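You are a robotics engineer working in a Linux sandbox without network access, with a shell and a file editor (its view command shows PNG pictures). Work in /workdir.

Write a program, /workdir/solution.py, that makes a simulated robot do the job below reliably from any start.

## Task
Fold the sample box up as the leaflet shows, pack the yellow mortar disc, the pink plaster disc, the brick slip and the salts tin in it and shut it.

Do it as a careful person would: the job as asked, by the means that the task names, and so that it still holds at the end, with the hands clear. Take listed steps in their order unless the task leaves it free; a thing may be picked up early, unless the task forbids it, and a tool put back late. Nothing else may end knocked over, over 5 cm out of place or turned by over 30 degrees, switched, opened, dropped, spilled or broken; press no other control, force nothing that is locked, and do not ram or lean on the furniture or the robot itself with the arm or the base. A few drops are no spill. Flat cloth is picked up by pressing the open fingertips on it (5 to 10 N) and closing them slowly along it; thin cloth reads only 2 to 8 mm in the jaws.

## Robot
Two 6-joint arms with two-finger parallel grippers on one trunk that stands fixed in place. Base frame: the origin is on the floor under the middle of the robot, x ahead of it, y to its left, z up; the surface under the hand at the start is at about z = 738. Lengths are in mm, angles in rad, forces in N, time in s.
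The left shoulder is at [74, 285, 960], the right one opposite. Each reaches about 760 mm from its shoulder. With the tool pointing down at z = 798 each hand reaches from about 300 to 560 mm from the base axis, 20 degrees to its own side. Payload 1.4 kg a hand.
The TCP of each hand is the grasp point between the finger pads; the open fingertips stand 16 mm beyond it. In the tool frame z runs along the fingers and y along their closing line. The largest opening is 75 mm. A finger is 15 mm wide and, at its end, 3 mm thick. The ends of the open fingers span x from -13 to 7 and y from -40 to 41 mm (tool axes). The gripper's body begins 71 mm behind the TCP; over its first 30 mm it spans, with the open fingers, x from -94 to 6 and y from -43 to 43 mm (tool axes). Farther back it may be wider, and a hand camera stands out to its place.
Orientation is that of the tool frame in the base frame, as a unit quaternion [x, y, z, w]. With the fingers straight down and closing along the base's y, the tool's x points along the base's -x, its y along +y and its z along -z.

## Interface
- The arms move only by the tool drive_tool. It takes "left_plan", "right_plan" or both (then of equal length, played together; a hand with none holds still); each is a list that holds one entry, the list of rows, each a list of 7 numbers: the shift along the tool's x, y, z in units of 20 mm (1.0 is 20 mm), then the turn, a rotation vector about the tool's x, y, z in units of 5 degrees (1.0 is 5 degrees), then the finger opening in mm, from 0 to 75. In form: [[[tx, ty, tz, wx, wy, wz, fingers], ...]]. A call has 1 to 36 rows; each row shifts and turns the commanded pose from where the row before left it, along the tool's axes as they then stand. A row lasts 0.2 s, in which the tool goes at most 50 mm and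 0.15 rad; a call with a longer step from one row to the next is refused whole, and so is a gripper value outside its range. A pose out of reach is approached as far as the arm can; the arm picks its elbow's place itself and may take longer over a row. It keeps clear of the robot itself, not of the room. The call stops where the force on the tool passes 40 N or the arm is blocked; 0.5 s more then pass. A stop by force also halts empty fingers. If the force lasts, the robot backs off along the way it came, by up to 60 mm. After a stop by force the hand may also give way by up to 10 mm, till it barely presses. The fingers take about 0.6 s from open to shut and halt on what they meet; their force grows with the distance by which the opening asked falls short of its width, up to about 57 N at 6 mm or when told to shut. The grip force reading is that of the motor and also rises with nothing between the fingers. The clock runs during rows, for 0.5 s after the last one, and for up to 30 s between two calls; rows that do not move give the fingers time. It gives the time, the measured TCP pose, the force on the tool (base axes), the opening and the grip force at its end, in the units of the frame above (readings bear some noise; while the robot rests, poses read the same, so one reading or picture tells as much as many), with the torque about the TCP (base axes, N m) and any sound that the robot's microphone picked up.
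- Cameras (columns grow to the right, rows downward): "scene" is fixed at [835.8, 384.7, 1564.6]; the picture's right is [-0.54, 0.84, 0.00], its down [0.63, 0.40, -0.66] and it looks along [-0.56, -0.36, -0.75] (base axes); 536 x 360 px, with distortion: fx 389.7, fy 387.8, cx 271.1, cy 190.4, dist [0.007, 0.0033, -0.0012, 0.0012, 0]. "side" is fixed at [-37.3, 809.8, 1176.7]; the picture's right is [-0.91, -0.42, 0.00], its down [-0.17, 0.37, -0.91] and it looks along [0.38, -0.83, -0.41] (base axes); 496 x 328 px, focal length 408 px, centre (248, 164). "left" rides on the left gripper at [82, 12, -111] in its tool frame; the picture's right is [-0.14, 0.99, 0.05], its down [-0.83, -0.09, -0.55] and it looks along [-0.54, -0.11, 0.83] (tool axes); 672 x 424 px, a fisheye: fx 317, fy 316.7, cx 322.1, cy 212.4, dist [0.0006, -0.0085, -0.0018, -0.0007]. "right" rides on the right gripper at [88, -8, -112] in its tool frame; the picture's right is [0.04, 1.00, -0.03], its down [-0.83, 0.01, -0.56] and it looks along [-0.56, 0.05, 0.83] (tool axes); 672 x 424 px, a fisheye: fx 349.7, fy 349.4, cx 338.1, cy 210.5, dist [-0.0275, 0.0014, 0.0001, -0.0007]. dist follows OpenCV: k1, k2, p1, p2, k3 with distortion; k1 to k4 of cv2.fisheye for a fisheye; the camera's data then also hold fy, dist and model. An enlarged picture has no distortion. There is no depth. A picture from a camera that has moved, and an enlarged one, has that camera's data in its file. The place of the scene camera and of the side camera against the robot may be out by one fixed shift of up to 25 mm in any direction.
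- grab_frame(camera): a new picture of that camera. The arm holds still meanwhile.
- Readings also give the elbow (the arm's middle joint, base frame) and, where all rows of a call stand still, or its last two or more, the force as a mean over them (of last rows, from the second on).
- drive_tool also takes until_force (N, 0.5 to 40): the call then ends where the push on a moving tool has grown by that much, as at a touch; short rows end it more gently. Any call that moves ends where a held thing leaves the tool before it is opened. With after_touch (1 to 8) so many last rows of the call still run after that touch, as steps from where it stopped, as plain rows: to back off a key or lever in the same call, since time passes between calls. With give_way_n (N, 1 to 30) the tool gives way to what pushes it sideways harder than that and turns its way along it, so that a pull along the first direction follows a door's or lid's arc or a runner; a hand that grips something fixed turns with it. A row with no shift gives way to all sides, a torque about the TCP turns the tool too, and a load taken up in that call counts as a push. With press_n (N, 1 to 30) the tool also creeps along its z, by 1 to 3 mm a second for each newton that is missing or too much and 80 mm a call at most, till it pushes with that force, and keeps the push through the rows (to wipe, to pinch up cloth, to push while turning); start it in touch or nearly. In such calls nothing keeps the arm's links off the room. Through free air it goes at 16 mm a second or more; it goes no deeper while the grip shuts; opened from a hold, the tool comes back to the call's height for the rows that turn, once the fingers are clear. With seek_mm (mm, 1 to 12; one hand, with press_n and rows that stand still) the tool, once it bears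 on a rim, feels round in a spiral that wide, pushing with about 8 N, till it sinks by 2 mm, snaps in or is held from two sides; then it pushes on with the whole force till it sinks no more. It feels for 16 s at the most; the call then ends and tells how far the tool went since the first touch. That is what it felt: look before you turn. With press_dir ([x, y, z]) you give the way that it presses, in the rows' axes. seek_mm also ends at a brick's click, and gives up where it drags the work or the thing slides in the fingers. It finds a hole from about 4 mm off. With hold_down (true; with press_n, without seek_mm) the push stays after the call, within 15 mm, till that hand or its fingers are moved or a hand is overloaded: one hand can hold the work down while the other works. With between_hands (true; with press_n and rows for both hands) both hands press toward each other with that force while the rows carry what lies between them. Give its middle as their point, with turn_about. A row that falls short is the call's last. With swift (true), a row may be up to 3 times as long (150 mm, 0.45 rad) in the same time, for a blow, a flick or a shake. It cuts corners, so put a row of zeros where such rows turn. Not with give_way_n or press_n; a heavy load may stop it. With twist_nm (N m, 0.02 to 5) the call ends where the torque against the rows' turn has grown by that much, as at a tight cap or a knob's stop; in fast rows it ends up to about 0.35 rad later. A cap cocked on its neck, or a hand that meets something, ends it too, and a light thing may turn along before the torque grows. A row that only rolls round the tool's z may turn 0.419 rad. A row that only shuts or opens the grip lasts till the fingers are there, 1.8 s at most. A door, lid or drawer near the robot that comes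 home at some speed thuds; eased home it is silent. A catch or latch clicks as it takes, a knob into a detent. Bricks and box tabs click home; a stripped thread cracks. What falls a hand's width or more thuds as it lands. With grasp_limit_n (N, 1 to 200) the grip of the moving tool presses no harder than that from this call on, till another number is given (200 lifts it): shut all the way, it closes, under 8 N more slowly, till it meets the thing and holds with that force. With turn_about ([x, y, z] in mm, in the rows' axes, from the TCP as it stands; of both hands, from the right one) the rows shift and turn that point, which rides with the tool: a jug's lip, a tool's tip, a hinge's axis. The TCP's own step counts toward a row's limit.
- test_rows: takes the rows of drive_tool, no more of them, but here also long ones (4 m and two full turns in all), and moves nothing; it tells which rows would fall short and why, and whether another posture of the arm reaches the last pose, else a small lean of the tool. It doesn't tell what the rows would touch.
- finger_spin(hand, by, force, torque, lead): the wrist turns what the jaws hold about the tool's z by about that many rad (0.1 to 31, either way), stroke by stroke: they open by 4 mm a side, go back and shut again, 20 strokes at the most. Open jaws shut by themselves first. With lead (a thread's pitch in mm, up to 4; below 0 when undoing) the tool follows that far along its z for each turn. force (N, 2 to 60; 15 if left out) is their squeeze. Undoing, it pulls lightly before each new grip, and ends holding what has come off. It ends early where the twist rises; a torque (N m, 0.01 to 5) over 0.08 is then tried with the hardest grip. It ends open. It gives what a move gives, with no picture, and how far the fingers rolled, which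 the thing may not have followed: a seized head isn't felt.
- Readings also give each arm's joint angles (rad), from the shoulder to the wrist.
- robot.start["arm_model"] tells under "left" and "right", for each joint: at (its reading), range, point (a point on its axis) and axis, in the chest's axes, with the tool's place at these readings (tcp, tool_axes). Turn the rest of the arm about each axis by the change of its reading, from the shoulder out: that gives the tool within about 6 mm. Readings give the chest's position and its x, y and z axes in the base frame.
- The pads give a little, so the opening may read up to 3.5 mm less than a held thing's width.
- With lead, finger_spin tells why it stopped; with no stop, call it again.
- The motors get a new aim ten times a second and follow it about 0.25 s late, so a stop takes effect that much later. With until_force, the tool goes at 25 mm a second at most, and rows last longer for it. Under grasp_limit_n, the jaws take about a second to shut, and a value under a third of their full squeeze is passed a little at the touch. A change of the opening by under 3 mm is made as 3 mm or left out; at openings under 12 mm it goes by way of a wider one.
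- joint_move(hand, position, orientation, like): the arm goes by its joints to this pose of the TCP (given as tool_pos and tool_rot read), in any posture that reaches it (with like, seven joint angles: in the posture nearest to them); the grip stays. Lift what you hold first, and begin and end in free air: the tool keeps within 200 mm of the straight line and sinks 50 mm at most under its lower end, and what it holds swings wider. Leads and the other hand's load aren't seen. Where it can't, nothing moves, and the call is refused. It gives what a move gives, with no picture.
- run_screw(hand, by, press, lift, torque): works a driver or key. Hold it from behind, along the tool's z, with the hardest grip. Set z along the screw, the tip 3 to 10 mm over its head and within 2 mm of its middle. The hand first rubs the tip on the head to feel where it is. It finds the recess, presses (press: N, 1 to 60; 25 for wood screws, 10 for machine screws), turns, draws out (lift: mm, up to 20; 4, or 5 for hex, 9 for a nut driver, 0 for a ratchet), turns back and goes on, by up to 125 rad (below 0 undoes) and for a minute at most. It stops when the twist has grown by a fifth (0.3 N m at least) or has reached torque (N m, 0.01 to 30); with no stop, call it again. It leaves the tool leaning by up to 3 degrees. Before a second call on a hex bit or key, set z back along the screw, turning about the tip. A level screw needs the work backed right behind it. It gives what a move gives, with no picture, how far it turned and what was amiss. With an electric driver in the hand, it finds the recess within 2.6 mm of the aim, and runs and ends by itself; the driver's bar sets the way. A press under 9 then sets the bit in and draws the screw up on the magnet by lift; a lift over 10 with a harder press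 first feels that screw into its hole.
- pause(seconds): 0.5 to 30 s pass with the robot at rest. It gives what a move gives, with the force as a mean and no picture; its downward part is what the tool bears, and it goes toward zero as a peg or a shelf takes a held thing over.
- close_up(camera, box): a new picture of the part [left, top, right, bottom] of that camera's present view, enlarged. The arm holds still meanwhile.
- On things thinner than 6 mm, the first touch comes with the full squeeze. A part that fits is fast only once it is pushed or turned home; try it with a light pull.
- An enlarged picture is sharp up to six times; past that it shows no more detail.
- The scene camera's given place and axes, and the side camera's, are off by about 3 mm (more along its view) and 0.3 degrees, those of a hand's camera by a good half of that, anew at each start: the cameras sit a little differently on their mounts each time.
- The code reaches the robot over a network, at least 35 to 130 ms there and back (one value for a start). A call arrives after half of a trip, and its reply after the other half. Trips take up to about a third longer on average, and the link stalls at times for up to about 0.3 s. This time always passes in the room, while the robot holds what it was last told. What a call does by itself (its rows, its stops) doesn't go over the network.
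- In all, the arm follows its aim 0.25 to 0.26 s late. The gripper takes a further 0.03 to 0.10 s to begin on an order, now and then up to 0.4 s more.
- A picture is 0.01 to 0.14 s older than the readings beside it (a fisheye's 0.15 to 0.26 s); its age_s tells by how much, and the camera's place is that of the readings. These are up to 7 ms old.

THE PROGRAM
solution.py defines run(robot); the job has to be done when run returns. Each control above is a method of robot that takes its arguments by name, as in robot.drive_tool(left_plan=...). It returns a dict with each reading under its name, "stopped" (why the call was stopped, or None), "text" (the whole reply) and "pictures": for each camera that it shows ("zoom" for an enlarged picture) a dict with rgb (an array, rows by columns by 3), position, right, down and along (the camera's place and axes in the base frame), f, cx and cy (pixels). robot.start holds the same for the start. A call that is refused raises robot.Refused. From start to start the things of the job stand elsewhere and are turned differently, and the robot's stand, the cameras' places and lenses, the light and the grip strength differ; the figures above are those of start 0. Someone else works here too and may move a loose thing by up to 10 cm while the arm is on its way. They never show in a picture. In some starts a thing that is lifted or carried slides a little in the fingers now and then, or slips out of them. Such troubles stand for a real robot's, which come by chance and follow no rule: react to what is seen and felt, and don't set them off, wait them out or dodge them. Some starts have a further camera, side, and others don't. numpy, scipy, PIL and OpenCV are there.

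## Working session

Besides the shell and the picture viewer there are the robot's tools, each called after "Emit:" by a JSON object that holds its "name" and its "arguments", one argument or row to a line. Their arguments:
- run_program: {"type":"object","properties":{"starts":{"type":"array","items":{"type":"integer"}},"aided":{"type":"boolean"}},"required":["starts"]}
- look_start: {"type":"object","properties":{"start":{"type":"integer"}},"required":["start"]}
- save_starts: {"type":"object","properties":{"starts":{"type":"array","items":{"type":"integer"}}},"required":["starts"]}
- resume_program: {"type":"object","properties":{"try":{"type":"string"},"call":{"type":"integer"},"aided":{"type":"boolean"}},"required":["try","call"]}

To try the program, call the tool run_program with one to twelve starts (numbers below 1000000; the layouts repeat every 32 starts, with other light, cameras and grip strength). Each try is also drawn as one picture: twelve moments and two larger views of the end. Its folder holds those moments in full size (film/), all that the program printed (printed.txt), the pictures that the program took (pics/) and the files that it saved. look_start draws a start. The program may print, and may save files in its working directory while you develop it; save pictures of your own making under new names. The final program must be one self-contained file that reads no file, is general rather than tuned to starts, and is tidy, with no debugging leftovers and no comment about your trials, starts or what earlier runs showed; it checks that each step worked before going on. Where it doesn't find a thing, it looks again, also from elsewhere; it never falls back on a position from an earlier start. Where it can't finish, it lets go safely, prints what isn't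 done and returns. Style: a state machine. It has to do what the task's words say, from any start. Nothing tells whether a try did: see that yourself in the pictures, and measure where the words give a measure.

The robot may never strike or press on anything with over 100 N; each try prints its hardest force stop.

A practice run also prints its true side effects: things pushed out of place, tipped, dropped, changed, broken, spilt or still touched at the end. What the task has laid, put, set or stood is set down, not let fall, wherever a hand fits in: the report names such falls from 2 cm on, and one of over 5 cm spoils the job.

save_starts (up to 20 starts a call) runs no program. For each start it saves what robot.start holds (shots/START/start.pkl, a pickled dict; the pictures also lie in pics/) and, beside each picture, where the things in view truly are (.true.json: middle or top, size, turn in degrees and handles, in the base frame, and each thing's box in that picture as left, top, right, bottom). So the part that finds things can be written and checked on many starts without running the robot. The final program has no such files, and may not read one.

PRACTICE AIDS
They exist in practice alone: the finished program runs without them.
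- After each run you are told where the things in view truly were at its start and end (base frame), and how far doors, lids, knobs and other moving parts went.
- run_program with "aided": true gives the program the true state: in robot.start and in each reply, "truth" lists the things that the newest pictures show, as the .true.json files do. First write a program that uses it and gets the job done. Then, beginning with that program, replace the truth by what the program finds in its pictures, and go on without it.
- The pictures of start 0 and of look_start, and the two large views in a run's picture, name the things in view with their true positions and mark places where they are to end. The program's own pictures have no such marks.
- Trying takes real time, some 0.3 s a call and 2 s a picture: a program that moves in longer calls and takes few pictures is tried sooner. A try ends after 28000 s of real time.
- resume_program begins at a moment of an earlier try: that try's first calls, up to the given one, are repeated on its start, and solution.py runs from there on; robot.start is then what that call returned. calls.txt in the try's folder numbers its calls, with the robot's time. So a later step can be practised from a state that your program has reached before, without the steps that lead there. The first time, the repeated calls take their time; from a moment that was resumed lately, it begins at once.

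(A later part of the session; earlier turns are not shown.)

```bash
cd /workdir; cat src/f_bench.py src/e_things.py; cat dev/harness.py; cat dev/ed.py
```

```text
# --------------------------------------------------------------------------
# Moving among the things
# --------------------------------------------------------------------------

Way = namedtuple("Way", "pose opening force", defaults=(None, (0, 0, 0)))


def rest_pose(hand, outward=0.0):
    return ROOT[hand] @ rz(SIDE[hand] * outward) @ at((230, 0, 0), tool(0))


class Bench(Rig):
    """The arms, together with what is known of the things around them."""

    def __init__(self, robot):
        super().__init__(robot)
        self.box = None
        self.table = None
        self.samples = {}
        self.random = np.random.default_rng(0)

    def leeway(self, X, radii):
        """The gap between balls and what no step may touch: the trunk and what stands on the table."""
        gap = np.minimum(*(block_distance(X, low, high) for low, high in TRUNK))
        if self.table:
            gap = np.minimum(gap, self.table.room(X))
        return (gap - radii).min(-1)

    def distance(self, X, skip=()):
        """How far points are from the card and from the samples."""
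        gaps = [sample.distance(X) for sample in self.samples.values()]
        return np.min(gaps + [self.box.distance(apply(inv(self.box.pose), X), skip=skip)], 0)

    def clearance(self, hand, q, opening, alone=False, fingers=0):
        """The gap between an arm, in each of the given postures, and everything else.

        The other arm may be left out, and the fingers may come so much nearer to what they reach down to.
        """
        X, radii = arm_balls(self.arms[hand].root, q, opening)
        gap = X[..., 2] - TABLE_HEIGHT - 60
        if self.box:
            gap = np.minimum(X[..., 2] - self.table.z + fingers * (np.arange(len(radii)) < FINGER_BALLS),
                             self.distance(X, self.box.flat() if fingers else ()))
        gap = np.minimum((gap - radii).min(-1), self.leeway(X, radii))
        return gap if alone else np.minimum(gap, ball_gap((X, radii), self.arms[OTHER[hand]].balls()) - 3)

    def is_packed(self, name):
        """Whether a sample lies between the box's walls."""
        if name not in self.samples or "front" not in self.box.walls():
            return False
        return (abs(apply(inv(self.box.pose), self.samples[name].pose[:3, 3])[:2]) < (self.box.a, self.box.b - 15)).all()

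    def place_box(self, pose):
        """Note a new place of the box, and so of what lies in it."""
        for name in filter(self.is_packed, TINTS):
            self.samples[name] = self.samples[name]._replace(pose=pose @ inv(self.box.pose) @ self.samples[name].pose)
        self.box.pose = pose

    @contextmanager
    def without(self, name):
        """For a while, a sample doesn't count as being in the way."""
        sample = self.samples.pop(name)
        try:
            yield
        finally:
            self.samples[name] = sample

    def route(self, hand, goal, opening):
        """Postures that lead clear of everything from the present one to the goal."""
        arm = self.arms[hand]

        def gap(q):
            return np.min([self.clearance(hand, q, o) for o in {arm.opening, opening}], 0)

        def tips(q):
            return apply(chain(arm.root, q)[6], TIP)

        def needed(q):
            away = norm(tips(q)[:, None] - tips(ends), axis=-1) + abs(q[:, None] - ends).max(-1)
            return np.minimum(14, (end_gaps - 2 + 0.08 * away).min(1))

        def steps(a, b):
            return np.linspace(a, b, int((abs(b - a) / (4, 3, 3, 6, 6, 8)).max()) + 2)[1:]

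        ends = np.array([arm.aim, goal])
        end_gaps, nodes, known = gap(ends), ends, {}
        for spread in (0, 8, 15, 25, 40):
            if spread:
                raised = [tr(0, 0, z) @ T for T in chain(arm.root, ends)[6] for z in (4 * spread, 6 * spread)]
                more = solve(arm.root, np.array(raised + [rest_pose(hand)]))[0]
                mixed = self.random.dirichlet([0.3] * len(more), 50) @ more + self.random.normal(0, spread, (50, 6))
                more = np.clip(np.vstack([more, mixed]), LOW + 8, HIGH - 8)
                nodes = np.vstack([nodes, more[gap(more) > needed(more)]])
            cost = norm((nodes[:, None] - nodes) * (2, 2, 2, 1, 1, 0.5), axis=-1) + 5
            for _ in range(80):
                before = dijkstra(cost, indices=1, return_predecessors=True)[1]
                if before[0] < 0:
                    break
                legs, i = [], 0
                while i != 1:
                    legs.append((i, before[i]))
                    i = before[i]
                for i, j in legs:
                    if (i, j) not in known:
                        q = steps(nodes[i], nodes[j])
                        known[i, j] = (gap(q) > needed(q)).all()
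                    if not known[i, j]:
                        cost[i, j] = cost[j, i] = np.inf
                if all(known[leg] for leg in legs):
                    return np.vstack([steps(nodes[i], nodes[j]) for i, j in legs])
        raise Trouble(f"the {hand} hand finds no clear way")

    def travel(self, hand, pose, opening=None):
        """Go through free air to a pose of the base frame."""
        arm = self.arms[hand]
        opening = arm.opening if opening is None else opening
        self.regain(hand)
        goal, margin = arm.reach(pose)
        if margin < -1:
            raise Trouble(f"the {hand} hand can't reach its place")
        joints = self.route(hand, goal, opening)
        self.play({hand: Track(joints, np.full(len(joints), opening), np.zeros_like(joints))})

    def torque(self, hand, q, force, point=TIP):
        frames = chain(self.arms[hand].root, q)
        return (levers(frames, apply(frames[6], point)) @ force[..., None])[..., 0]

    def move(self, ways, step=20, rows=1, hold=0, point=TIP, **options):
        """Lead a point of each tool straight through ways of the box frame, by steps of at most so many mm."""
        last = {hand: Way(self.aimed(hand), self.arms[hand].opening, self.arms[hand].force) for hand in ways}
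        paths = {hand: [] for hand in ways}
        for k in range(max(map(len, ways.values()))):
            goals = {hand: ways[hand][min(k, len(ways[hand]) - 1)] for hand in ways}
            count = rows
            for hand, goal in goals.items():
                change = inv(last[hand].pose) @ goal.pose
                count = max(count, norm(change[:3, 3]) / step, norm(turn_of(change)) / min(6, step / 2),
                            norm(np.subtract(goal.force, last[hand].force)) / 4)
            shares = np.linspace(0, 1, int(count + 0.9) + 1)[1:]
            for hand, goal in goals.items():
                goal = goal._replace(opening=last[hand].opening) if goal.opening is None else goal
                paths[hand] += [Way(T, goal.opening, t * np.array(goal.force) + (1 - t) * np.array(last[hand].force))
                                for T, t in zip(between(last[hand].pose, goal.pose, shares, point), shares)]
                last[hand] = goal
        tracks = {}
        for hand, path in paths.items():
            poses, openings, forces = map(np.array, zip(*path, *path[-1:] * hold))
            joints, margin = solve(self.arms[hand].root, self.box.pose @ poses)
            if margin.min() < -6:
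                raise Trouble(f"the {hand} hand can't follow its way")
            tracks[hand] = Track(joints, openings, self.torque(hand, joints, forces @ self.box.pose[:3, :3].T, point))
            self.arms[hand].force = forces[-1]
        self.play(tracks, **options)

    def rise(self, hand):
        """Take the force off and lift the fingers straight up, above the walls or as far as the arm reaches."""
        here = self.aimed(hand)
        top = max(self.box.H + 25, apply(here, TIP)[2] + 40)
        poses = between(here, raised(here, top), np.linspace(0, 1, 5))
        margins = self.arms[hand].reach(self.box.pose @ poses)[1]
        self.move({hand: [Way(here)] + [Way(T) for T, margin in zip(poses[1:], margins[1:]) if margin > -1]})

    def let_go(self, hand):
        """Give up whatever a hand presses or holds, and lift it."""
        arm = self.arms[hand]
        if self.box:
            opening = min(75, arm.gap + 15) if arm.gap > arm.opening + 1 else arm.opening
            with suppress(Trouble):
                self.move({hand: [Way(inv(self.box.pose) @ arm.pose(), opening)]}, hold=2, grasp_limit_n=200)
                self.rise(hand)

    def aimed(self, hand):
        """The pose in the box frame that a hand was last sent to."""
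        return inv(self.box.pose) @ chain(self.arms[hand].root, self.arms[hand].aim)[6]

    def where(self, hand, point=TIP):
        """Where in the box frame a point of the tool has got to."""
        return apply(inv(self.box.pose) @ self.arms[hand].pose(), point)


# --------------------------------------------------------------------------
# The table and the samples on it
# --------------------------------------------------------------------------

def tint(colours):
    """Red and blue against green, from logarithms: the same in light and in shade."""
    return colours[..., ::2] - colours[..., 1:2]


def slopes(colours, seen):
    """The gradient of each colour as a complex number; zero beside what isn't seen."""
    down, right = np.gradient(colours, axis=(0, 1))
    return (down + 1j * right) * cv2.erode(seen.astype(np.uint8), np.ones((3, 3)))[..., None]


class Table:
    """The table's near and right edges, and what stands on it behind the blank."""
    CELL, TALL = 5, 290
    XS, YS = np.arange(100, 950, CELL), np.arange(-750, 800, CELL)

    def __init__(self, views, box):
        self.z = box.pose[2, 3] - HALF
        grid = level_grid(self.XS, self.YS, self.z)
        from_card = box.distance(apply(inv(box.pose), grid))
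        looks = bare = brightening = 0
        for hand in HANDS:
            plans = [view.plan(grid, 1.5) for view in views if view.arm.hand == hand]
            top = np.median(np.vstack([colours[seen & (abs(from_card - 60) < 45)] for colours, seen in plans]), 0)
            for colours, seen in plans:
                looks = looks + seen
                bare = bare + (seen & (norm(tint(colours - top), axis=-1) < 0.11) & (colours[..., 2] < top[2] + 0.3)
                               | seen & ((colours - top) @ (1, 0, -1) > 0))
                slope = slopes(colours, seen & (from_card > 10)).mean(-1)
                brightening = brightening + slope * abs(slope) / (abs(slope) ** 2 + 0.05 ** 2)
        self.edges = self.find_edges(grid[..., :2], brightening)
        strange = (bare < 0.3 * looks + 0.1) & (from_card > 8) & (self.inside(grid) > 60) & (grid[..., 0] > 420)
        strange = cv2.morphologyEx(cv2.medianBlur(strange.astype(np.uint8), 5), cv2.MORPH_CLOSE, np.ones((3, 3)))
        core = cv2.morphologyEx(strange, cv2.MORPH_OPEN, cv2.getStructuringElement(cv2.MORPH_ELLIPSE, (21, 21)))
        standing = strange & (cv2.distanceTransform(1 - core, cv2.DIST_L2, 5) < 7)
        self.free = self.CELL * np.minimum(cv2.distanceTransform(1 - standing, cv2.DIST_L2, 5), 200)

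    @staticmethod
    def find_edges(places, brightening):
        """The two lines at right angles across which it gets brighter most: rows of inward normal and offset."""
        best, edges = -np.inf, None
        for yaw in np.arange(-25, 25.1, 0.5):
            normals, total, offsets = rz(yaw)[:2, :2].T, 0, []
            for normal, part in zip(normals, (places[..., 0] < 450, places[..., 1] < -150)):
                votes, bounds = np.histogram(places[part] @ normal, 400, (-1000, 1000),
                                             weights=(brightening[part] / complex(*normal)).real)
                votes = votes[1:] + votes[:-1]
                total += votes.max()
                offsets.append(bounds[votes.argmax() + 1])
            if total > best:
                best, edges = total, np.c_[normals, offsets]
        return edges

    def inside(self, X):
        """How far points lie within the table's edges."""
        return (X[..., :2] @ self.edges[:, :2].T - self.edges[:, 2]).min(-1)

    def room(self, X):
        """How far points are from what stands on the table."""
        cells = (X[..., :2] - (self.XS[0], self.YS[0])) / self.CELL
        beside = map_coordinates(self.free, cells.reshape(-1, 2).T, order=1, mode="nearest").reshape(X.shape[:-1])
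        return np.hypot(beside, np.maximum(X[..., 2] - self.z - self.TALL, 0))


BRICK = "brick slip"
TINTS = {"yellow mortar disc": (0.15, -0.5), "pink plaster disc": (0.25, -0.05), BRICK: (0.58, -0.3), "salts tin": (0, 0)}
SAMPLE_HEIGHT = 18.5


class Sample(namedtuple("Sample", "pose half radius")):
    """A flat block with rounded corners; its pose lies in the middle of its top."""

    def distance(self, X):
        Y = apply(inv(self.pose), X)
        beside = block_distance(Y[..., :2], -self.half, self.half) - self.radius
        return np.where(Y[..., 2] > 0, np.hypot(np.maximum(beside, 0), Y[..., 2]), beside)

    def outline(self):
        """Points round the top, from its middle, and the normals there, as complex numbers."""
        if self.radius:
            normals = np.exp(2j * np.pi * np.arange(48) / 48)
            return self.radius * normals, normals
        normals = np.repeat([1, 1j, -1, -1j], 12)
        points = normals * (1 + 1j * np.tile(np.linspace(-0.9, 0.9, 12), 4))
        turn = complex(*self.pose[:2, 0])
        return turn * (points.real * self.half[0] + 1j * points.imag * self.half[1]), turn * normals

    def foot(self):
        """Points round the bottom, in the base frame."""
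        points = self.outline()[0]
        return self.pose[:3, 3] + np.c_[points.real, points.imag, np.full(len(points), -SAMPLE_HEIGHT)]


def find_samples(views, names, low, high, table, cell=1.6):
    """Those of the named samples that the pictures show on the table between two corners."""
    grid = level_grid(np.arange(low[0] - 50, high[0] + 50, cell), np.arange(low[1] - 50, high[1] + 50, cell),
                      table.z + SAMPLE_HEIGHT)
    weights, hue, grain = 1e-3, 0, 0
    for view in views:
        colours, seen = view.plan(grid, 1.0)
        weight = seen * (300 / norm(grid - view.pose()[:3, 3], axis=-1)) ** 3
        square = (slopes(colours, seen) ** 2).mean(-1)
        weights, hue = weights + weight, hue + weight[..., None] * (tint(colours) - view.arm.white)
        grain = grain + weight * square / (abs(square) + (0.015 * cell) ** 2)
    hue, grain = hue / weights[..., None], (grain / weights).ravel()
    within = np.pad(np.ones(np.array(grid.shape[:2]) - 2 * int(50 / cell), bool), int(50 / cell))
    within &= (table.inside(grid) > 0) & (table.room(grid) > 10)
    found = {}
    for name in names:
        if name == BRICK:
            shapes = [Sample(rz(yaw), k * np.array([32.5, 22.5]), 0) for yaw in range(0, 180, 4) for k in (0.93, 1, 1.07)]
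            alike = np.clip((hue[..., 0] - 0.3) / 0.12, 0, 1)
        else:
            shapes = [Sample(np.eye(4), np.zeros(2), radius) for radius in (22.5, 24, 25.5, 27)]
            alike = np.exp(-(((hue - TINTS[name]) / (0.14, 0.24)) ** 2).sum(-1) ** 2)
        alike = cv2.blur(alike * (weights > 0.01), (int(28 / cell),) * 2)
        cells = np.flatnonzero((alike > 0.4) & within)
        best = 0.48
        for shape in shapes if len(cells) else []:
            points, normals = shape.outline()
            shifts = (np.round(points.real / cell) * grid.shape[1] + np.round(points.imag / cell)).astype(int)
            score = sum((grain[cells + shift] / normal ** 2).real for shift, normal in zip(shifts, normals))
            score *= np.sqrt(alike.flat[cells]) / len(points)
            if score.max() > best:
                best = score.max()
                found[name] = shape._replace(pose=tr(*grid.reshape(-1, 3)[cells[score.argmax()]]) @ shape.pose)
    return found



# ---- dev harness
import pickle,time,traceback,os,sys
np.set_printoptions(precision=1,suppress=True,linewidth=250)
NAMES={'left side':'sideL','right side':'sideR','left front ear':'front earL','right front ear':'front earR','left back ear':'back earL','right back ear':'back earR','front wall':'front','wall top':'top','inner wall':'inner','back wall':'back','lid':'lid','lid flap':'flap','left lid wing':'wingL','right lid wing':'wingR'}
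def short(n): return n.replace('front ear','fe').replace('back ear','be')
def freeze(o):
    if isinstance(o,tuple) and hasattr(o,'_fields'): return ('@nt',type(o).__name__,[freeze(x) for x in o])
    if isinstance(o,(Arm,Box,Table)): return ('@ob',type(o).__name__,freeze(o.__dict__))
    if type(o) is dict: return {k:freeze(v) for k,v in o.items()}
    return o
def thaw(o):
    if type(o) is tuple and len(o)==3 and isinstance(o[0],str) and o[0]=='@nt': return globals()[o[1]](*[thaw(x) for x in o[2]])
    if type(o) is tuple and len(o)==3 and isinstance(o[0],str) and o[0]=='@ob':
        c=globals()[o[1]];d=thaw(o[2])
        if c is Box: x=Box(d['size'],d['pose']);x.angles=dict(d['angles']);return x
        x=c.__new__(c);x.__dict__.update(d);return x
    if type(o) is dict: return {k:thaw(v) for k,v in o.items()}
    return o
class Debug(Job):
    n=0;G=None
    def setup(s): s.truth={};s.ang={};s.shown={};s.fresh=set()
    def call(s,name,**kw):
        r=Job.call(s,name,**kw);s.n+=1
        for t in r.get('truth',[]):
            s.truth[t['name']]=t
            if t['name'][11:] in NAMES: s.ang[NAMES[t['name'][11:]]]=t['now'];s.fresh.add(NAMES[t['name'][11:]])
            else: s.fresh.add(t['name'])
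        if r.get('heard'): s.log('heard',r['heard'])
        s.clock=r.get('clock',getattr(s,'clock',0));return r
    def log(s,*a): print(s.n,*a,file=LOG,flush=True)
    def tpose(s):
        t=s.truth['sample box'];c=np.array(t['centre']);yaw=t['yaw']
        return tr(*c)@rz(yaw)
    def changes(s):
        d=' '.join(f'{short(k)}={v:.0f}' for k,v in s.ang.items() if abs(v-s.shown.get(k,0))>1.5);s.shown.update({k:v for k,v in s.ang.items() if abs(v-s.shown.get(k,0))>1.5})
        if s.G is not None:
            E=inv(s.box.pose)@s.G@s.tpose();e=np.r_[E[:2,3],yaw_of(E)]
            if abs(e).max()>3: d+=f' box{e.round()}'
            if s.truth['sample box']['tilt']>2: d+=f" tilt{s.truth['sample box']['tilt']}"
        return d
    def move(s,ways,**kw):
        try: Job.move(s,ways,**kw)
        finally:
            f=sys._getframe(1)
            if f.f_code.co_name in WATCH:
                for h in ([*ways][:1] if not CAMS else CAMS): s.call('grab_frame',camera=h)
            s.log(f' {f.f_code.co_name}+{f.f_lineno-f.f_code.co_firstlineno}',*[f'{h[0]}{s.where(h,kw.get("point",TIP)).round().astype(int)} e{(s.where(h)-apply(s.aimed(h),TIP)).round().astype(int)} o{s.arms[h].gap:.0f}' for h in ways],s.changes())
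    def plan(s,step,**kw):
        t=time.time();p=Job.plan(s,step,**kw);s.log(f'plan {p.worth:.1f} {p.work.hand}',p.pose[:2,3].round(),round(yaw_of(p.pose)),'here' if p.pose is s.box.pose else 'MOVE',f'{time.time()-t:.0f}s');return p
    def fit_blank(s,*a):
        Job.fit_blank(s,*a)
        s.log('size',s.box.size,s.box.pose[:3,3],round(yaw_of(s.box.pose)),{k[:5]:v.pose[:2,3].round() for k,v in s.samples.items()})
        if 'sample box' in s.truth: s.G=s.box.pose@inv(s.tpose())
    def look(s,hands=HANDS):
        s.call('pause',seconds=0.5);s.fresh=set()
        return [View(s.call('grab_frame',camera=h)['pictures'][h],h,s.arms) for h in hands]
    def keep(s,kind,views,**kw):
        V=[{**{k:v.__dict__[k] for k in ('state','lens','bracket')},'arm':v.arm.hand,'rgb':cv2.imencode('.jpg',v.rgb,[1,97])[1],'blocked':cv2.imencode('.png',v.blocked)[1]} for v in views]
        pickle.dump(dict(kind=kind,n=s.n,views=V,arms=freeze(s.arms),box=freeze(s.box),samples=freeze(s.samples),ang=dict(s.ang),fresh=set(s.fresh),G=s.G,truth=dict(s.truth),**kw),DATA);DATA.flush()
    def track(s,views,names,reach):
        if names and s.G is not None and set(names)-s.fresh:
            for c in ('scene','side'):
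                with suppress(Trouble): s.call('grab_frame',camera=c)
        s.keep('track',views,names=names,reach=reach);s.folds={}
        ok=Job.track(s,views,names,reach)
        s.log('track' if ok else 'LOST',s.box.pose[:2,3].round(),round(yaw_of(s.box.pose)),'q%.2f/%d'%(s.quality[0]/(s.quality[1]+1),s.quality[1]),*[f'{short(k)}:{v:.0f}'+(f'/{s.ang[k]:.0f}' if k in s.fresh else '')+(f'({s.folds[k][1]:.0f})' if k in s.folds else '') for k,v in s.box.angles.items() if k in names or k in s.fresh and abs(v-s.ang[k])>7],'|',s.changes())
        if CHEAT:
            bad={k:v for k,v in s.ang.items() if k in s.fresh and abs(v-s.box.angles[k])>12};P=s.G@s.tpose()
            if bad or not ok or norm((P-s.box.pose)[:2,3])>8: s.log('CHEAT',bad);s.place_box(tr(*P[:2,3],s.box.pose[2,3])@rz(yaw_of(P)));s.box.angles.update(bad);ok=True
        return ok
    def samples_in(s,views,names,middle,reach):
        if len(views)<5: s.keep('samples',views,names=list(names),middle=middle,reach=reach)
        f=Job.samples_in(s,views,names,middle,reach)
        s.log('samples',*[f"{k[:5]} {f[k].pose[:2,3].round() if k in f else None}"+(f"/{apply(s.G,s.truth[k]['centre'])[:2].round()}" if k in s.truth and s.G is not None else '') for k in names]);return f
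def run(robot):
    global LOG,DATA
    LOG=open('log.txt','w');DATA=open('data.pkl','wb');S={};j=Debug(robot);j.setup();t0=time.time()
    if RESUME:
        j.__dict__.update(thaw(pickle.loads(pickle.load(open(f'/workdir/runs/{RESUME[0]}/snap.pkl','rb'))[RESUME[1]])));j.tries=Counter();exec(FIX)
    try:
        if 'EXP' in globals(): EXP(j)
        while j.state not in ('done',*UNTIL) and time.time()-t0<LIMIT:
            S[j.n]=pickle.dumps(freeze({k:v for k,v in j.__dict__.items() if k!='robot'}));pickle.dump(S,open('snap.pkl','wb'))
            j.state=='check' or j.log(f'=== {j.state} t={getattr(j,"clock",0):.0f} real={time.time()-t0:.0f}');j.advance()
            if j.tries['recovering']>=MAXREC and j.state!='recover': break
    except Exception: print(repr(sys.exc_info()[1])[:200],[f'{f.name}:{f.lineno}' for f in traceback.extract_tb(sys.exc_info()[2])][2:])
    print(j.n,j.state,f'real={time.time()-t0:.0f}',dict((k[-12:],v) for k,v in j.tries.items() if v>1))
_print=print
def print(*a,**k):
    _print(*a,**k)
    if 'file' not in k: _print('!!',*a,file=LOG,flush=True)
import glob
def F(k): return glob.glob(f'/workdir/src/{k}_*.py')[0] if len(k)==1 else k
def sub(k,a,b):
    f=F(k);s=open(f).read();assert a in s,(f,a);open(f,'w').write(s.replace(a,b,1))
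def span(k,a,b,new):
    """replace from the start of a up to (not including) b"""
    f=F(k);s=open(f).read();i=s.index(a);j=s.index(b,i+1) if b else len(s);open(f,'w').write(s[:i]+new+s[j:])
```

```bash
cd /workdir; for s in 20 9 17 7; do echo "#### $s"; awk '/=== shut/{f=1} f' runs/072_start$s/log.txt | head -42 | cut -c1-190; grep size runs/072_start$s/log.txt | tail -1 | cut -c1-80; done
```

```text
#### 20
587 === shut t=1168 real=1181
587 plan 4.1 left [426. -27.] 0 here 0s
592 track [427. -27.] -1 q0.20/541 flap:64/55 | 
593  take_hold+3 r[-70 -89  24] e[-2  0 -3] o9 
594  shut_lid+5 l[ -2 359  11] e[-2 -1 -1] o0 
595  shut_lid+6 l[  4 161 186] e[ 1  3 -3] o0 lid=9 flap=60
596  shut_lid+8 l[  2 128 103] e[2 5 0] o0 back=66
597  shut_lid+8 l[ 0 97 97] e[ 0  5 -3] o0 back=83
598  shut_lid+8 l[  2  81 126] e[ 2  5 -4] o0 back=90
599  shut_lid+8 l[  2  58 147] e[ 2  6 -3] o0 lid=18
600  shut_lid+8 l[  1  81 157] e[ 1  1 -2] o0 back=87 lid=10
601  leave_hold+1 r[-70 -90  24] e[-1 -2 -3] o30 
602  leave_hold+2 r[-69 -88  67] e[-1  0 -1] o30 
603  shut_lid+10 r[ -1 -97  32] e[-1 -2 -3] o0 
604  shut_lid+12 l[ 0 -8 92] e[ 0  4 -1] o0 back=91 lid=67
605  shut_lid+13 r[  -1 -116  102] e[-1  0 -1] o0 
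606  shut_lid+14 r[  6 -65  94] e[ 6 13 14] o0 back=86 lid=75 flap=79 box[ 2. 11. -1.]
607  tuck_flap+4 l[ -3 -14  87] e[-3 -2 -6] o0 r[  5 -68  86] e[ 5 10 10] o0 lid=78 flap=67 box[ 2. 13. -1.]
608  tuck_flap+4 l[ -5 -16  76] e[-5 -1 -9] o0 r[  2 -71  76] e[2 7 4] o0 back=88 lid=81 flap=61 box[ 2. 13. -1.]
609  tuck_flap+4 l[ -6 -18  66] e[ -6  -1 -11] o0 r[  2 -71  71] e[2 7 4] o0 back=90 lid=83 flap=58 box[ 2. 13. -1.]
610  shut_lid+18 r[ -1 -90  67] e[-1  1  0] o0  box[ 2. 13. -1.]
611  shut_lid+19 r[  -2 -160   86] e[-2  1 -2] o0  box[ 2. 13. -1.]
612  shut_lid+21 l[ -6 -21  54] e[-6  1  6] o0 lid=88 flap=12 box[ 2. 11. -1.]
613  rise+6 l[ -2 -23  88] e[-2 -1  0] o0 back=87 lid=78 flap=35 box[4. 9. 0.]
618 track [430. -26.] -1 q0.22/331 back:36/52(-2) lid:72/53(5) flap:122/35(-3) beL:96/89 | beL=89 back=52 lid=53 box[ 1. 10. -0.]
618 samples yello None/[370.  25.] pink  [370. -61.]/[368. -61.] brick None/[483. -56.] salts None/[486.  35.]
618 === shut t=1226 real=1259
618 plan 4.1 left [430. -26.] -1 here 0s
623 LOST [430. -26.] -1 q0.14/352 lid:72/53 flap:122/35 beL:96/89 |  box[ 1. 10. -0.]
!! While shutting the lid: the box isn't where it was
623 === recover t=1235 real=1266
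624  let_go+6 l[ -2 361 107] e[-1  0 -2] o0  box[ 1. 10. -0.]
625  rise+6 l[ -2 360 147] e[-1  0 -2] o0  box[ 1. 10. -0.]
626  let_go+6 r[-69 -86  69] e[-1  1  0] o50  box[ 1. 10. -0.]
627  rise+6 r[-69 -87 108] e[0 0 0] o50  box[ 1. 10. -0.]
632 track [430. -17.] -1 q0.22/436 back:50/52(43) lid:54/53(43) flap:38/35(9) beL:96/89 | 
632 samples yello None/[370.  25.] pink  [370. -60.]/[368. -61.] brick None/[483. -56.] salts None/[486.  35.]
632 === shut t=1249 real=1275
632 plan 4.1 left [430. -17.] -1 here 0s
637 track [430. -17.] 0 q0.27/357 beL:96/89 | 
638  take_hold+3 r[-69 -88  27] e[0 0 1] o9 
639  shut_lid+5 l[ -3 362  11] e[-3  1 -1] o0 
71 size [209.  182.3  48.4   8.    4.1] [439.3  67.3 741.5] 7 {'yello': array([2
#### 9
611 === shut t=1268 real=1222
611 plan 4.6 left [429. -77.] 0 here 0s
616 track [430. -77.] 0 q0.18/611 | 
617  take_hold+3 r[-59 -85  28] e[ 0 -1 -1] o9 
618  shut_lid+5 l[ -1 352  12] e[-1  1  0] o0 
619  shut_lid+6 l[  4 155 180] e[ 1  3 -3] o0 lid=8 box[ 1. -6. -0.]
620  shut_lid+8 l[  0 123 102] e[ 0  4 -2] o0 back=65 box[ 1. -6. -0.]
621  shut_lid+8 l[ 0 94 96] e[ 0  6 -4] o0 back=81 box[ 1. -6. -0.]
622  shut_lid+8 l[  1  77 126] e[ 1  4 -3] o0 back=89 box[ 1. -6. -0.]
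623  shut_lid+8 l[  1  56 144] e[ 1  5 -5] o0 lid=16 box[ 1. -6. -0.]
624  shut_lid+8 l[  2  77 155] e[ 2  1 -1] o0 back=87 lid=8 box[ 1. -6. -0.]
625  leave_hold+1 r[-59 -88  28] e[ 0 -4 -1] o30  box[ 1. -6. -0.]
626  leave_hold+2 r[-59 -87  70] e[ 0 -3 -2] o30  box[ 1. -6. -0.]
627  shut_lid+10 r[  0 -95  37] e[ 0 -4  0] o0  box[ 1. -4. -1.]
628  shut_lid+12 l[ 1 -8 95] e[1 4 0] o0 back=91 lid=66 box[ 1. -4. -1.]
629  shut_lid+13 r[   1 -113  104] e[ 1 -1 -3] o0  box[ 1. -4. -1.]
630  shut_lid+14 r[  1 -63  90] e[ 1 10  7] o0 back=86 lid=74 flap=94 box[ 1.  8. -1.]
631  tuck_flap+4 l[ -3 -12  87] e[-3  0 -6] o0 r[  3 -67  86] e[3 7 6] o0 lid=78 flap=76 box[ 0. 10. -1.]
632  tuck_flap+4 l[ -4 -13  77] e[ -4   1 -10] o0 r[  1 -70  77] e[1 4 2] o0 back=88 lid=82 flap=63 box[ 0. 11. -1.]
633  tuck_flap+4 l[ -5 -15  68] e[ -5   1 -12] o0 r[  0 -70  72] e[0 4 1] o0 back=90 lid=84 flap=56 box[ 0. 11. -1.]
634  shut_lid+18 r[ -1 -86  70] e[-1  1  0] o0  box[ 0. 11. -1.]
635  shut_lid+19 r[  -2 -158   89] e[-2 -1 -2] o0  box[ 0. 11. -1.]
636  shut_lid+21 l[ -3 -20  59] e[-3  0  7] o0 lid=88 flap=12 box[ 3.  7. -2.]
637  rise+6 l[ -2 -21  92] e[-2  0  0] o0 lid=77 flap=34 box[ 3.  7. -2.]
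642 track [433. -71.] -1 q0.21/353 back:50/52(-17) lid:72/52(-10) flap:42/34(-5) beL:96/89 | beL=89 back=52 lid=52
642 samples yello [ 380. -111.]/[ 380. -108.] pink  None/[383. -30.] brick None/[ 479. -111.] salts None/[481. -22.]
642 === shut t=1329 real=1306
642 plan 4.6 left [433. -71.] -1 here 0s
647 LOST [433. -71.] -1 q0.15/390 lid:72/52 flap:42/34 beL:96/89 | 
!! While shutting the lid: the box isn't where it was
647 === recover t=1338 real=1313
648  let_go+6 l[  1 354 107] e[ 0  1 -2] o0 
649  rise+6 l[  2 354 148] e[ 2  1 -1] o0 
650  let_go+6 r[-60 -86  67] e[ 0 -1 -2] o50 
651  rise+6 r[-62 -88 105] e[-2 -2 -3] o50 
656 track [432. -71.] -1 q0.27/297 back:50/52(52) lid:54/52(51) flap:26/34(6) beL:96/89 | 
656 samples yello [ 381. -110.]/[ 380. -108.] pink  None/[383. -30.] brick None/[ 479. -111.] salts [477. -26.]/[481. -22.]
656 === shut t=1353 real=1326
656 plan 4.6 left [432. -71.] -1 here 0s
661 track [433. -70.] -2 q0.28/395 flap:26/34 beL:96/89 | 
662  take_hold+3 r[-59 -84  28] e[ 0 -1 -1] o9 
663  shut_lid+5 l[ -2 352  11] e[-2  1 -1] o0 
72 size [189.7 173.7  51.6   8.1   4. ] [483.  -54.1 751. ] 8 {'yello': array([ 
#### 17
560 === shut t=1159 real=1162
560 plan 5.0 left [ 454. -103.] 9 here 0s
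565 track [ 455. -104.] 9 q0.25/552 | 
566  take_hold+3 r[-64 -83  32] e[-1 -2 -2] o9 
567  shut_lid+5 l[ -1 347  12] e[-1  0  0] o0 
568  shut_lid+6 l[  3 152 177] e[-1  4 -5] o0 lid=10 box[ 1. -8. -1.]
569  shut_lid+8 l[  1 123 104] e[ 1  6 -3] o0 lid=8 back=63 box[ 1. -8. -1.]
570  shut_lid+8 l[  0  91 101] e[ 0  6 -2] o0 back=80 box[ 1. -8. -1.]
571  shut_lid+8 l[ -1  78 123] e[-1  8 -8] o0 back=87 box[ 1. -8. -1.]
572  shut_lid+8 l[  1  55 144] e[ 1  6 -5] o0 lid=14 back=91 box[ 1. -8. -1.]
573  shut_lid+8 l[ -1  76 155] e[-1  2 -2] o0 lid=7 back=87 box[ 1. -8. -1.]
574  leave_hold+1 r[-63 -87  32] e[-1 -6 -2] o30  box[ 1. -8. -1.]
575  leave_hold+2 r[-62 -86  74] e[ 0 -5 -2] o30  box[ 1. -8. -1.]
576  shut_lid+10 r[ -2 -94  37] e[-2 -6 -5] o0  box[ 1. -6. -1.]
577  shut_lid+12 l[ 2 -7 98] e[2 4 0] o0 lid=64 back=91 box[ 1. -6. -1.]
578  shut_lid+13 r[  -4 -108  111] e[-4  1 -1] o0  box[ 1. -6. -1.]
579  shut_lid+14 r[  1 -63  96] e[1 7 8] o0 lid=72 back=86 flap=99
580  tuck_flap+4 l[  1 -10  93] e[ 1  1 -3] o0 r[  0 -67  90] e[0 4 6] o0 lid=75 flap=91 box[ 1.  4. -1.]
581  tuck_flap+4 l[  1 -11  91] e[1 3 1] o0 r[  0 -69  83] e[0 2 4] o0  box[ 1.  5. -1.]
582  tuck_flap+4 l[  1 -15  91] e[1 0 8] o0 r[  1 -73  79] e[ 1 -2  4] o0 lid=71 back=90 flap=94 box[ 1.  4. -1.]
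583  tuck_flap+4 l[  2 -17  91] e[ 2  1 15] o0 r[  1 -74  78] e[ 1 -3  4] o0  box[ 2.  4. -1.]
584  tuck_flap+4 l[  3 -20  91] e[ 3 -2 22] o0 r[  2 -77  77] e[ 2 -6  3] o0 inner=97
585  tuck_flap+4 l[  3 -20  91] e[ 3 -2 22] o0 r[  2 -76  77] e[ 2 -5  3] o0 
586  tuck_flap+4 l[  3 -20  91] e[ 3 -2 22] o0 r[  2 -76  77] e[ 2 -5  3] o0 
587  tuck_flap+4 l[  3 -20  91] e[ 3 -2 22] o0 r[  2 -76  77] e[ 2 -5  3] o0  box[ 3.  1. -1.]
588  tuck_flap+4 l[  3 -20  91] e[ 3 -2 22] o0 r[  2 -76  77] e[ 2 -5  3] o0  box[ 3.  1. -1.]
589  tuck_flap+4 l[  3 -20  91] e[ 3 -2 22] o0 r[  2 -75  77] e[ 2 -4  3] o0  box[ 3.  1. -1.]
590  tuck_flap+4 l[  4 -21  91] e[ 4 -2 22] o0 r[  2 -76  77] e[ 2 -5  3] o0 top=83 box[ 3.  1. -1.]
591  tuck_flap+4 l[  4 -21  91] e[ 4 -3 22] o0 r[  2 -75  77] e[ 2 -5  3] o0  box[ 3.  1. -1.]
592  shut_lid+17 l[ -1  -4 105] e[-1  0 -4] o0 lid=73 flap=88 box[ 0. 27. -2.]
593  shut_lid+18 r[ -1 -80  74] e[-1  4  0] o0 flap=62 box[ 0. 27. -2.]
594  shut_lid+19 r[  -1 -153   93] e[-1  1 -3] o0  box[ 0. 27. -2.]
595  shut_lid+25 l[  1 167 138] e[ 1  0 -2] o0 beL=89 lid=42 back=49 box[ 0. 27. -2.]
600 track [452. -86.] 7 q0.22/363 back:42/50(36) lid:48/42(39) flap:58/61(23) beL:98/89 |  box[-0. 10.  0.]
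600 samples yello [ 513. -112.]/[ 511. -113.] pink  None/[391. -43.] brick None/[484. -27.] salts [ 398. -123.]/[ 398. -122.]
600 === shut t=1228 real=1256
600 plan 5.0 left [452. -86.] 7 here 0s
605 LOST [452. -86.] 7 q0.17/407 back:42/50 beL:98/89 | beR=90 box[-0. 10.  0.]
!! While shutting the lid: the box isn't where it was
605 === recover t=1239 real=1263
606  let_go+6 l[ -1 346 110] e[0 0 0] o0  box[-0. 10.  0.]
607  rise+6 l[ -1 344 149] e[-1 -1 -1] o0  box[-0. 10.  0.]
73 size [196.2 167.8  56.1   8.1  -0.1] [532.7 -56.2 747.2] 34 {'yello': array([
#### 7
603 === shut t=1284 real=1275
603 plan 5.0 left [430. -74.] 11 here 0s
608 track [430. -72.] 11 q0.21/653 | 
609  take_hold+3 r[-52 -93  26] e[ 0  0 -2] o8 
610  shut_lid+5 l[ -1 377  12] e[-1  0  0] o0 
611  shut_lid+6 l[  2 167 196] e[-1  1 -3] o0 lid=9 front=90 flap=61 box[ 4. -7. -2.]
612  shut_lid+8 l[  2 132 107] e[ 2  3 -1] o0 back=65 box[ 4. -7. -2.]
613  shut_lid+8 l[ -1 101 100] e[-1  4 -4] o0 back=80 box[ 4. -7. -2.]
614  shut_lid+8 l[ -1  84 133] e[-1  4 -3] o0 back=88 box[ 4. -7. -2.]
615  shut_lid+8 l[  0  60 155] e[ 0  4 -2] o0 back=91 lid=15 box[ 4. -7. -2.]
616  shut_lid+8 l[  2  84 167] e[2 1 0] o0 back=86 lid=8 box[ 4. -7. -2.]
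617  leave_hold+1 r[-53 -96  26] e[-1 -3 -2] o30  box[ 4. -7. -2.]
618  leave_hold+2 r[-53 -95  67] e[-1 -2 -3] o30  box[ 4. -7. -2.]
619  shut_lid+10 r[   0 -104   33] e[ 0 -5 -3] o0  box[ 5. -4. -2.]
620  shut_lid+12 l[ -1 -12  97] e[-1  1  0] o0 back=91 lid=66 box[ 5. -4. -2.]
621  shut_lid+13 r[   0 -119  103] e[ 0  1 -2] o0  box[ 5. -4. -2.]
622  shut_lid+14 r[  2 -73  87] e[2 9 5] o0 back=85 lid=72 flap=118 box[ 5. -4. -2.]
623  tuck_flap+4 l[ -1 -15  94] e[-1 -1 -2] o0 r[  1 -77  81] e[1 6 2] o0 lid=74 flap=114 box[ 5. -4. -2.]
624  tuck_flap+4 l[ -2 -17  86] e[-2 -1 -2] o0 r[  1 -82  69] e[ 1  1 -4] o0 lid=78 flap=107 box[ 4. -3. -2.]
625  tuck_flap+4 l[ -2 -19  76] e[-2  0 -4] o0 r[  0 -87  64] e[ 0 -4 -5] o0 lid=82 flap=98 box[ 4. -2. -2.]
626  tuck_flap+4 l[ -2 -19  65] e[-2  2 -7] o0 r[  0 -87  63] e[ 0 -4 -5] o0 lid=87 flap=91 box[ 4. -1. -2.]
627  shut_lid+18 r[  1 -96  66] e[ 1  0 -2] o0  box[ 4. -1. -2.]
628  shut_lid+19 r[   1 -167   88] e[ 1 -1 -2] o0 back=87 box[ 4. -1. -2.]
629  shut_lid+21 l[ -2 -23  49] e[-2  0 -1] o0 lid=92 flap=89 box[ 4. -1. -2.]
630  rise+6 l[ -1 -23  88] e[-1  0 -2] o0 lid=94 flap=85 box[ 4. -1. -2.]
635 track [430. -66.] 9 q0.30/296 back:94/88(33) lid:80/94(37) flap:66/85(15) beL:98/90 | beL=90 box[ 4. -7.  0.]
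635 samples yello None/[380. -25.] pink  None/[ 397. -121.] brick None/[ 477. -109.] salts None/[460. -19.]
635 === shut t=1348 real=1363
635 === finish t=1348 real=1363
!! 637 done real=1366 {'ng the sideL': 2, 'packing': 5}
71 size [176.2 191.8  50.1   8.1   3.7] [291.1 231.8 752.5] -2 {'yello': array([
```

```bash
cd /workdir; cat src/c_arms.py | sed -n 1,161p
```

```text
# --------------------------------------------------------------------------
# The arms' control
# --------------------------------------------------------------------------

Track = namedtuple("Track", "joints opening torque")
FRICTION = np.array([0.24, 0.1, 0.48, 0.36, 0.55, 0.42])
FRICTION_BY_LOAD = np.array([0, 0.075, 0, 0.25, 0, 0])
SERVO_GIVE = np.degrees(1 / np.array([80, 80, 80, 10, 10, 10]))
# A command that is turned much farther than this from the tool makes the arm count as blocked.
BLOCKING_TURN = 37.0
# Rows: the joints' zero, their flex and their play, then the poses of the arm's root and of its camera.
FLAW_MEAN = np.array([[0] * 6, [0.04] * 3 + [0.23] * 3, [0.14] * 6, [0, 0, 0, 0, -0.9, 0], [0] * 6])
FLAW_SPREAD = np.array([[1, 0.6, 0.6, 2.5, 2.5, 3], [0.02] * 3 + [0.1] * 3, [0.05] * 6,
                        [5, 4, 3, 0.15, 0.4, 0.1], [1.7, 1.7, 3, 0.17, 0.17, 0.17]])


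def posture(motors, load, torque, lead):
    """What decides the true joint angles: the motors' angles, their load and the side on which the play lies."""
    weight = weight_torques(chain(np.eye(4), motors))
    return np.stack([motors, weight + load, np.tanh((weight + torque) / 0.1 + lead)], -2)


class Arm:
    """One arm: what it was told, what its motors read and where it truly is."""

    def __init__(self, hand, reply):
        self.hand = hand
        self.calibrate(np.zeros(30))
        self.read(reply)
        self.opening = float(np.clip(self.gap, 0, 75))
        self.forget()
        self.adrift = False

    def calibrate(self, flaws):
        self.flaws = flaws
        self.zero, self.flex, self.play, root, mount = FLAW_MEAN + FLAW_SPREAD * flaws.reshape(5, 6)
        self.root, self.mount = ROOT[self.hand] @ rigid(root), rigid(mount)

    def read(self, reply):
        self.reading = reply[self.hand + "_joint angles"]
        T = chain(ROOT[self.hand], motor_angles(self.hand, self.reading))[6]
        T[:3, 3] = reply[self.hand + "_tool_pos"]
        self.motors = solve(ROOT[self.hand], T)[0]
        self.gap = reply[self.hand + "_opening"]

    def forget(self):
        """Take the present posture as the one commanded."""
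        self.command = self.motors
        self.lead, self.torque, self.force = np.zeros(6), np.zeros(6), np.zeros(3)
        self.adrift = True
        self.aim = self.joints()

    def state(self):
        return posture(self.motors, (self.command - self.motors) / SERVO_GIVE, self.torque, self.lead)

    def joints(self, state=None):
        motors, load, side = np.moveaxis(self.state() if state is None else state, -2, 0)
        return motors + self.zero - self.flex * load - self.play * side

    def pose(self, state=None):
        return chain(self.root, self.joints(state))[6]

    def commands(self, track):
        """Motor commands that make up for the flaws, lead each joint by its friction and yield the torques."""
        leads, lead = [], self.lead
        for step in np.diff(track.joints, axis=0, prepend=[self.aim]):
            lead = np.clip(lead + step / 0.12, -1, 1)
            leads.append(lead)
        weight = weight_torques(chain(self.root, track.joints))
        ahead = (FRICTION + FRICTION_BY_LOAD * abs(weight)) * leads + SERVO_GIVE * track.torque
        error = self.joints(posture(track.joints, ahead / SERVO_GIVE, track.torque, leads)) - track.joints
        return track.joints - error + ahead, leads

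    def reach(self, T, torque=0.0):
        """Joint angles for true tool poses, and how many degrees motors and commands keep from their limits."""
        q, margin = solve(self.root, T)
        motors = q - self.zero
        ahead = SERVO_GIVE * torque + 0 * q
        turn = np.hypot(ahead[..., 1:4].sum(-1), ahead[..., 4])
        bend = np.minimum(q, motors + ahead)[..., 2] + 64
        return q, np.min([margin + 3, spare(motors) - 1, spare(motors + ahead) - 1, 2 * (BLOCKING_TURN - turn), bend / 2], 0)

    def balls(self):
        return arm_balls(self.root, self.aim, self.opening)


class Rig:
    """Both arms and the calls that move them."""

    def __init__(self, robot):
        self.robot = robot
        self.arms = {hand: Arm(hand, robot.start) for hand in HANDS}
        self.heard = ""

    def call(self, name, **arguments):
        try:
            reply = getattr(self.robot, name)(**arguments)
        except self.robot.Refused as refusal:
            raise Trouble(f"{name} was refused: {refusal}")
        if "left_tool_pos" in reply:
            for arm in self.arms.values():
                arm.read(reply)
        self.heard += str(reply.get("heard", ""))
        return reply

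    def play(self, tracks, loose=False, **options):
        """Drive the arms through tracks of equal length; if loose, the card may slip out of the fingers meanwhile."""
        told, leads, poses = {}, {}, {}
        parts = 1
        for hand, track in tracks.items():
            told[hand], leads[hand] = self.arms[hand].commands(track)
            if spare(told[hand]).min() < -1.5:
                raise Trouble(f"the {hand} arm would pass a joint limit")
            told[hand] = np.clip(told[hand], LOW + 0.2, HIGH - 0.2)
            poses[hand] = chain(ROOT[hand], np.vstack([self.arms[hand].command, told[hand]]))[6]
            steps = inv(poses[hand][:-1]) @ poses[hand][1:]
            parts = np.maximum(parts, np.ceil(np.maximum(norm(steps[:, :3, 3], axis=1) / 46,
                                                         norm(turn_of(steps), axis=1) / 8.2))).astype(int)
        index = np.repeat(np.arange(len(parts)), parts)
        rows = {}
        for hand, P in poses.items():
            P = np.vstack([P[:1]] + [between(A, B, np.arange(1, n + 1) / n, (0, 0, 0)) for A, B, n in zip(P, P[1:], parts)])
            steps = inv(P[:-1]) @ P[1:]
            rows[hand] = np.c_[steps[:, :3, 3] / 20, turn_of(steps) / 5, tracks[hand].opening[index]]
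        for first in range(0, len(index), 36):
            reply = self.call("drive_tool", **{hand + "_plan": [r[first:first + 36].tolist()] for hand, r in rows.items()},
                              **options)
            k = index[first:first + 36][-1]
            for hand, track in tracks.items():
                arm = self.arms[hand]
                arm.command, arm.lead = told[hand][k], leads[hand][k]
                arm.aim, arm.opening, arm.torque = (part[k] for part in track)
            if reply["stopped"]:
                aims = {hand: (arm.aim, arm.opening, arm.torque) for hand, arm in self.arms.items()}
                for arm in self.arms.values():
                    arm.forget()
                if not (loose and "held thing left" in reply["stopped"]):
                    raise Trouble(reply["stopped"])
                self.play({hand: Track(*(np.array([part] * 3) for part in aim)) for hand, aim in aims.items()})
            for hand in tracks:
                if f"{hand} hand out of reach" in reply["text"]:
                    self.arms[hand].adrift = True
                    raise Trouble(f"the {hand} hand fell short of its way")

    def regain(self, hand):
        """After a stop the commanded pose isn't known exactly: command the present one anew."""
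        arm = self.arms[hand]
        if arm.adrift:
            motors = np.clip(arm.motors, LOW + 1, HIGH - 1)
            T = chain(ROOT[hand], motors)[6]
            self.call("joint_move", hand=hand, position=T[:3, 3].tolist(), like=list(arm.reading),
                      orientation=Rotation.from_matrix(T[:3, :3]).as_quat().tolist())
            arm.forget()
            arm.command, arm.adrift = motors, False

    def look(self, hands=HANDS):
        """Pictures from the hands' cameras, once the arms are at rest."""
        self.call("pause", seconds=0.5)
        return [View(self.call("grab_frame", camera=hand)["pictures"][hand], hand, self.arms) for hand in hands]
```

```bash
cd /workdir; for s in 17 9; do echo "#### $s"; awk '/=== shut/{f++} f>=3' runs/072_start$s/log.txt | head -24 | cut -c1-170; done; sed -n '/^def tool/,/^def /p;/^def at/,/^def /p;/def hand_balls/,/^def /p' src/a_geometry.py; grep -n "^TIP\|^FINGER_BALLS" src/a_geometry.py
```

```text
#### 17
616 === shut t=1254 real=1274
616 plan 5.0 left [451. -77.] 7 here 0s
621 track [452. -76.] 8 q0.27/395 beL:98/89 | 
622  take_hold+3 r[-63 -81  33] e[ 0  0 -1] o9 
623  shut_lid+5 l[ -2 344  12] e[-2 -2  0] o0 
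624  shut_lid+6 l[  1 149 180] e[-3  1 -2] o0 
625  shut_lid+8 l[  1 118 107] e[1 2 1] o0 back=51
626  shut_lid+8 l[  0  84 104] e[0 0 1] o0 lid=47 back=67
627  shut_lid+8 l[ -1  72 129] e[-1  2 -2] o0 
628  shut_lid+8 l[ -1  51 148] e[-1  3 -1] o0 back=71
629  shut_lid+8 l[  0  73 157] e[ 0  0 -1] o0 back=62
630  leave_hold+1 r[-62 -81  33] e[ 0  0 -1] o30 
631  leave_hold+2 r[-63 -82  76] e[-1 -1  0] o30 
632  shut_lid+10 r[ -1 -88  40] e[-1 -1 -2] o0 
633  shut_lid+12 l[  2 -13 102] e[ 2 -2  5] o0 wingL=94 beL=92 lid=70 back=87
634  shut_lid+13 r[  -2 -109  109] e[-2 -1 -2] o0 
635  shut_lid+14 r[ -1 -57  96] e[-1 13  8] o0 beL=89 lid=73 flap=88 box[-1. 13. -1.]
636  tuck_flap+4 l[  2 -14  97] e[ 2 -3  0] o0 r[ -1 -61  92] e[-1 10  8] o0 lid=76 flap=77 box[-0. 14. -1.]
637  tuck_flap+4 l[  0 -15  85] e[ 0 -1 -5] o0 r[ -1 -66  81] e[-1  5  2] o0 lid=81 flap=65 box[-1. 15. -1.]
638  tuck_flap+4 l[ -2 -16  74] e[-2  0 -9] o0 r[ -2 -66  76] e[-2  4  1] o0 lid=84 back=88 flap=58 box[-1. 15. -1.]
639  shut_lid+18 r[ -5 -83  68] e[-5  1 -6] o0  box[-1. 15. -1.]
640  shut_lid+19 r[  -3 -155   93] e[-3 -1 -3] o0  box[-1. 15. -1.]
641  shut_lid+21 l[ -1 -19  61] e[-1  1  4] o0 beL=92 lid=88 back=90 flap=10 box[-1. 15. -1.]
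642  rise+6 l[  0 -21  96] e[ 0 -1 -1] o0 lid=77 back=87 flap=32 box[-0. 14. -1.]
#### 9
656 === shut t=1353 real=1326
656 plan 4.6 left [432. -71.] -1 here 0s
661 track [433. -70.] -2 q0.28/395 flap:26/34 beL:96/89 | 
662  take_hold+3 r[-59 -84  28] e[ 0 -1 -1] o9 
663  shut_lid+5 l[ -2 352  11] e[-2  1 -1] o0 
664  shut_lid+6 l[  4 152 182] e[ 0  0 -1] o0 
665  shut_lid+8 l[  0 119 104] e[0 0 0] o0 
666  shut_lid+8 l[-1 89 99] e[-1  2 -2] o0 back=61 lid=55
667  shut_lid+8 l[  0  74 128] e[ 0  1 -1] o0 
668  shut_lid+8 l[  0  52 146] e[ 0  1 -2] o0 back=64 lid=57
669  shut_lid+8 l[  1  75 157] e[ 1 -1  0] o0 back=55 lid=55
670  leave_hold+1 r[-59 -85  27] e[-1 -1 -2] o30 
671  leave_hold+2 r[-60 -85  69] e[-1 -1 -3] o30 
672  shut_lid+10 r[ -1 -92  37] e[-1 -1 -1] o0 
673  shut_lid+12 l[ 52   6 148] e[52 17 53] o0 wingL=103 lid=60 box[ 36. -33. -24.]
674  shut_lid+13 r[   1 -113  104] e[ 1 -1 -3] o0 beL=110 back=67 wingR=105 box[ 19. -65. -23.]
675  shut_lid+14 r[  5 -84  88] e[  5 -11   4] o0 wingL=105 back=62 lid=62 flap=48 box[ 20. -64. -22.]
676  tuck_flap+4 l[ 38 -12 135] e[38 -1 42] o0 r[  5 -86  86] e[  5 -12   6] o0 flap=51 box[ 20. -64. -22.]
677  tuck_flap+4 l[ 38 -12 135] e[38  2 49] o0 r[  5 -85  80] e[  5 -12   5] o0 flap=58 box[ 21. -65. -21.]
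678  tuck_flap+4 l[ 38 -12 135] e[38  4 56] o0 r[  5 -85  78] e[  5 -11   7] o0 flap=61 box[ 21. -65. -21.]
679  tuck_flap+4 l[ 38 -12 135] e[38  6 63] o0 r[  5 -83  77] e[ 5 -9  7] o0  box[ 21. -65. -21.]
680  tuck_flap+4 l[ 38 -12 135] e[38  7 70] o0 r[  5 -83  76] e[ 5 -9  7] o0 wingR=107 box[ 21. -65. -21.]
681  tuck_flap+4 l[ 38 -12 134] e[38  7 69] o0 r[  5 -83  76] e[  5 -10   7] o0  box[ 21. -65. -21.]
682  tuck_flap+4 l[ 38 -12 133] e[38  7 68] o0 r[  6 -83  76] e[  6 -10   7] o0 wingL=107 box[ 21. -65. -21.]
def tool(azimuth, tilt=0.0, roll=0.0):
    """Fingers down, rolled about their axis, then tilted towards the azimuth."""
    return rz(azimuth) @ ry(-tilt) @ rz(roll) @ ry(180.0)


def at(place, turn, point=TIP):
def at(place, turn, point=TIP):
    """The tool pose, turned as given, that puts a point of the tool at a place."""
    T = turn.copy()
    T[..., :3, 3] = np.asarray(place, float) - turn[..., :3, :3] @ np.asarray(point, float)
    return T


def between(A, B, shares, point=TIP):
def hand_balls(opening):
    """Balls (x, y, z, radius) that fill a hand, in its tool frame; the fingers come first."""
    finger = FINGER + np.multiply.outer(opening, (0, 0.5, 0, 0))[..., None, :]
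    palm = np.broadcast_to(PALM, finger.shape[:-2] + PALM.shape)
    return np.concatenate([finger, finger * (1, -1, 1, 1), palm], -2)


def arm_balls(root, q, opening):
20:TIP = (0.0, 0.0, 16.0)
183:FINGER_BALLS = 2 * len(FINGER)
```

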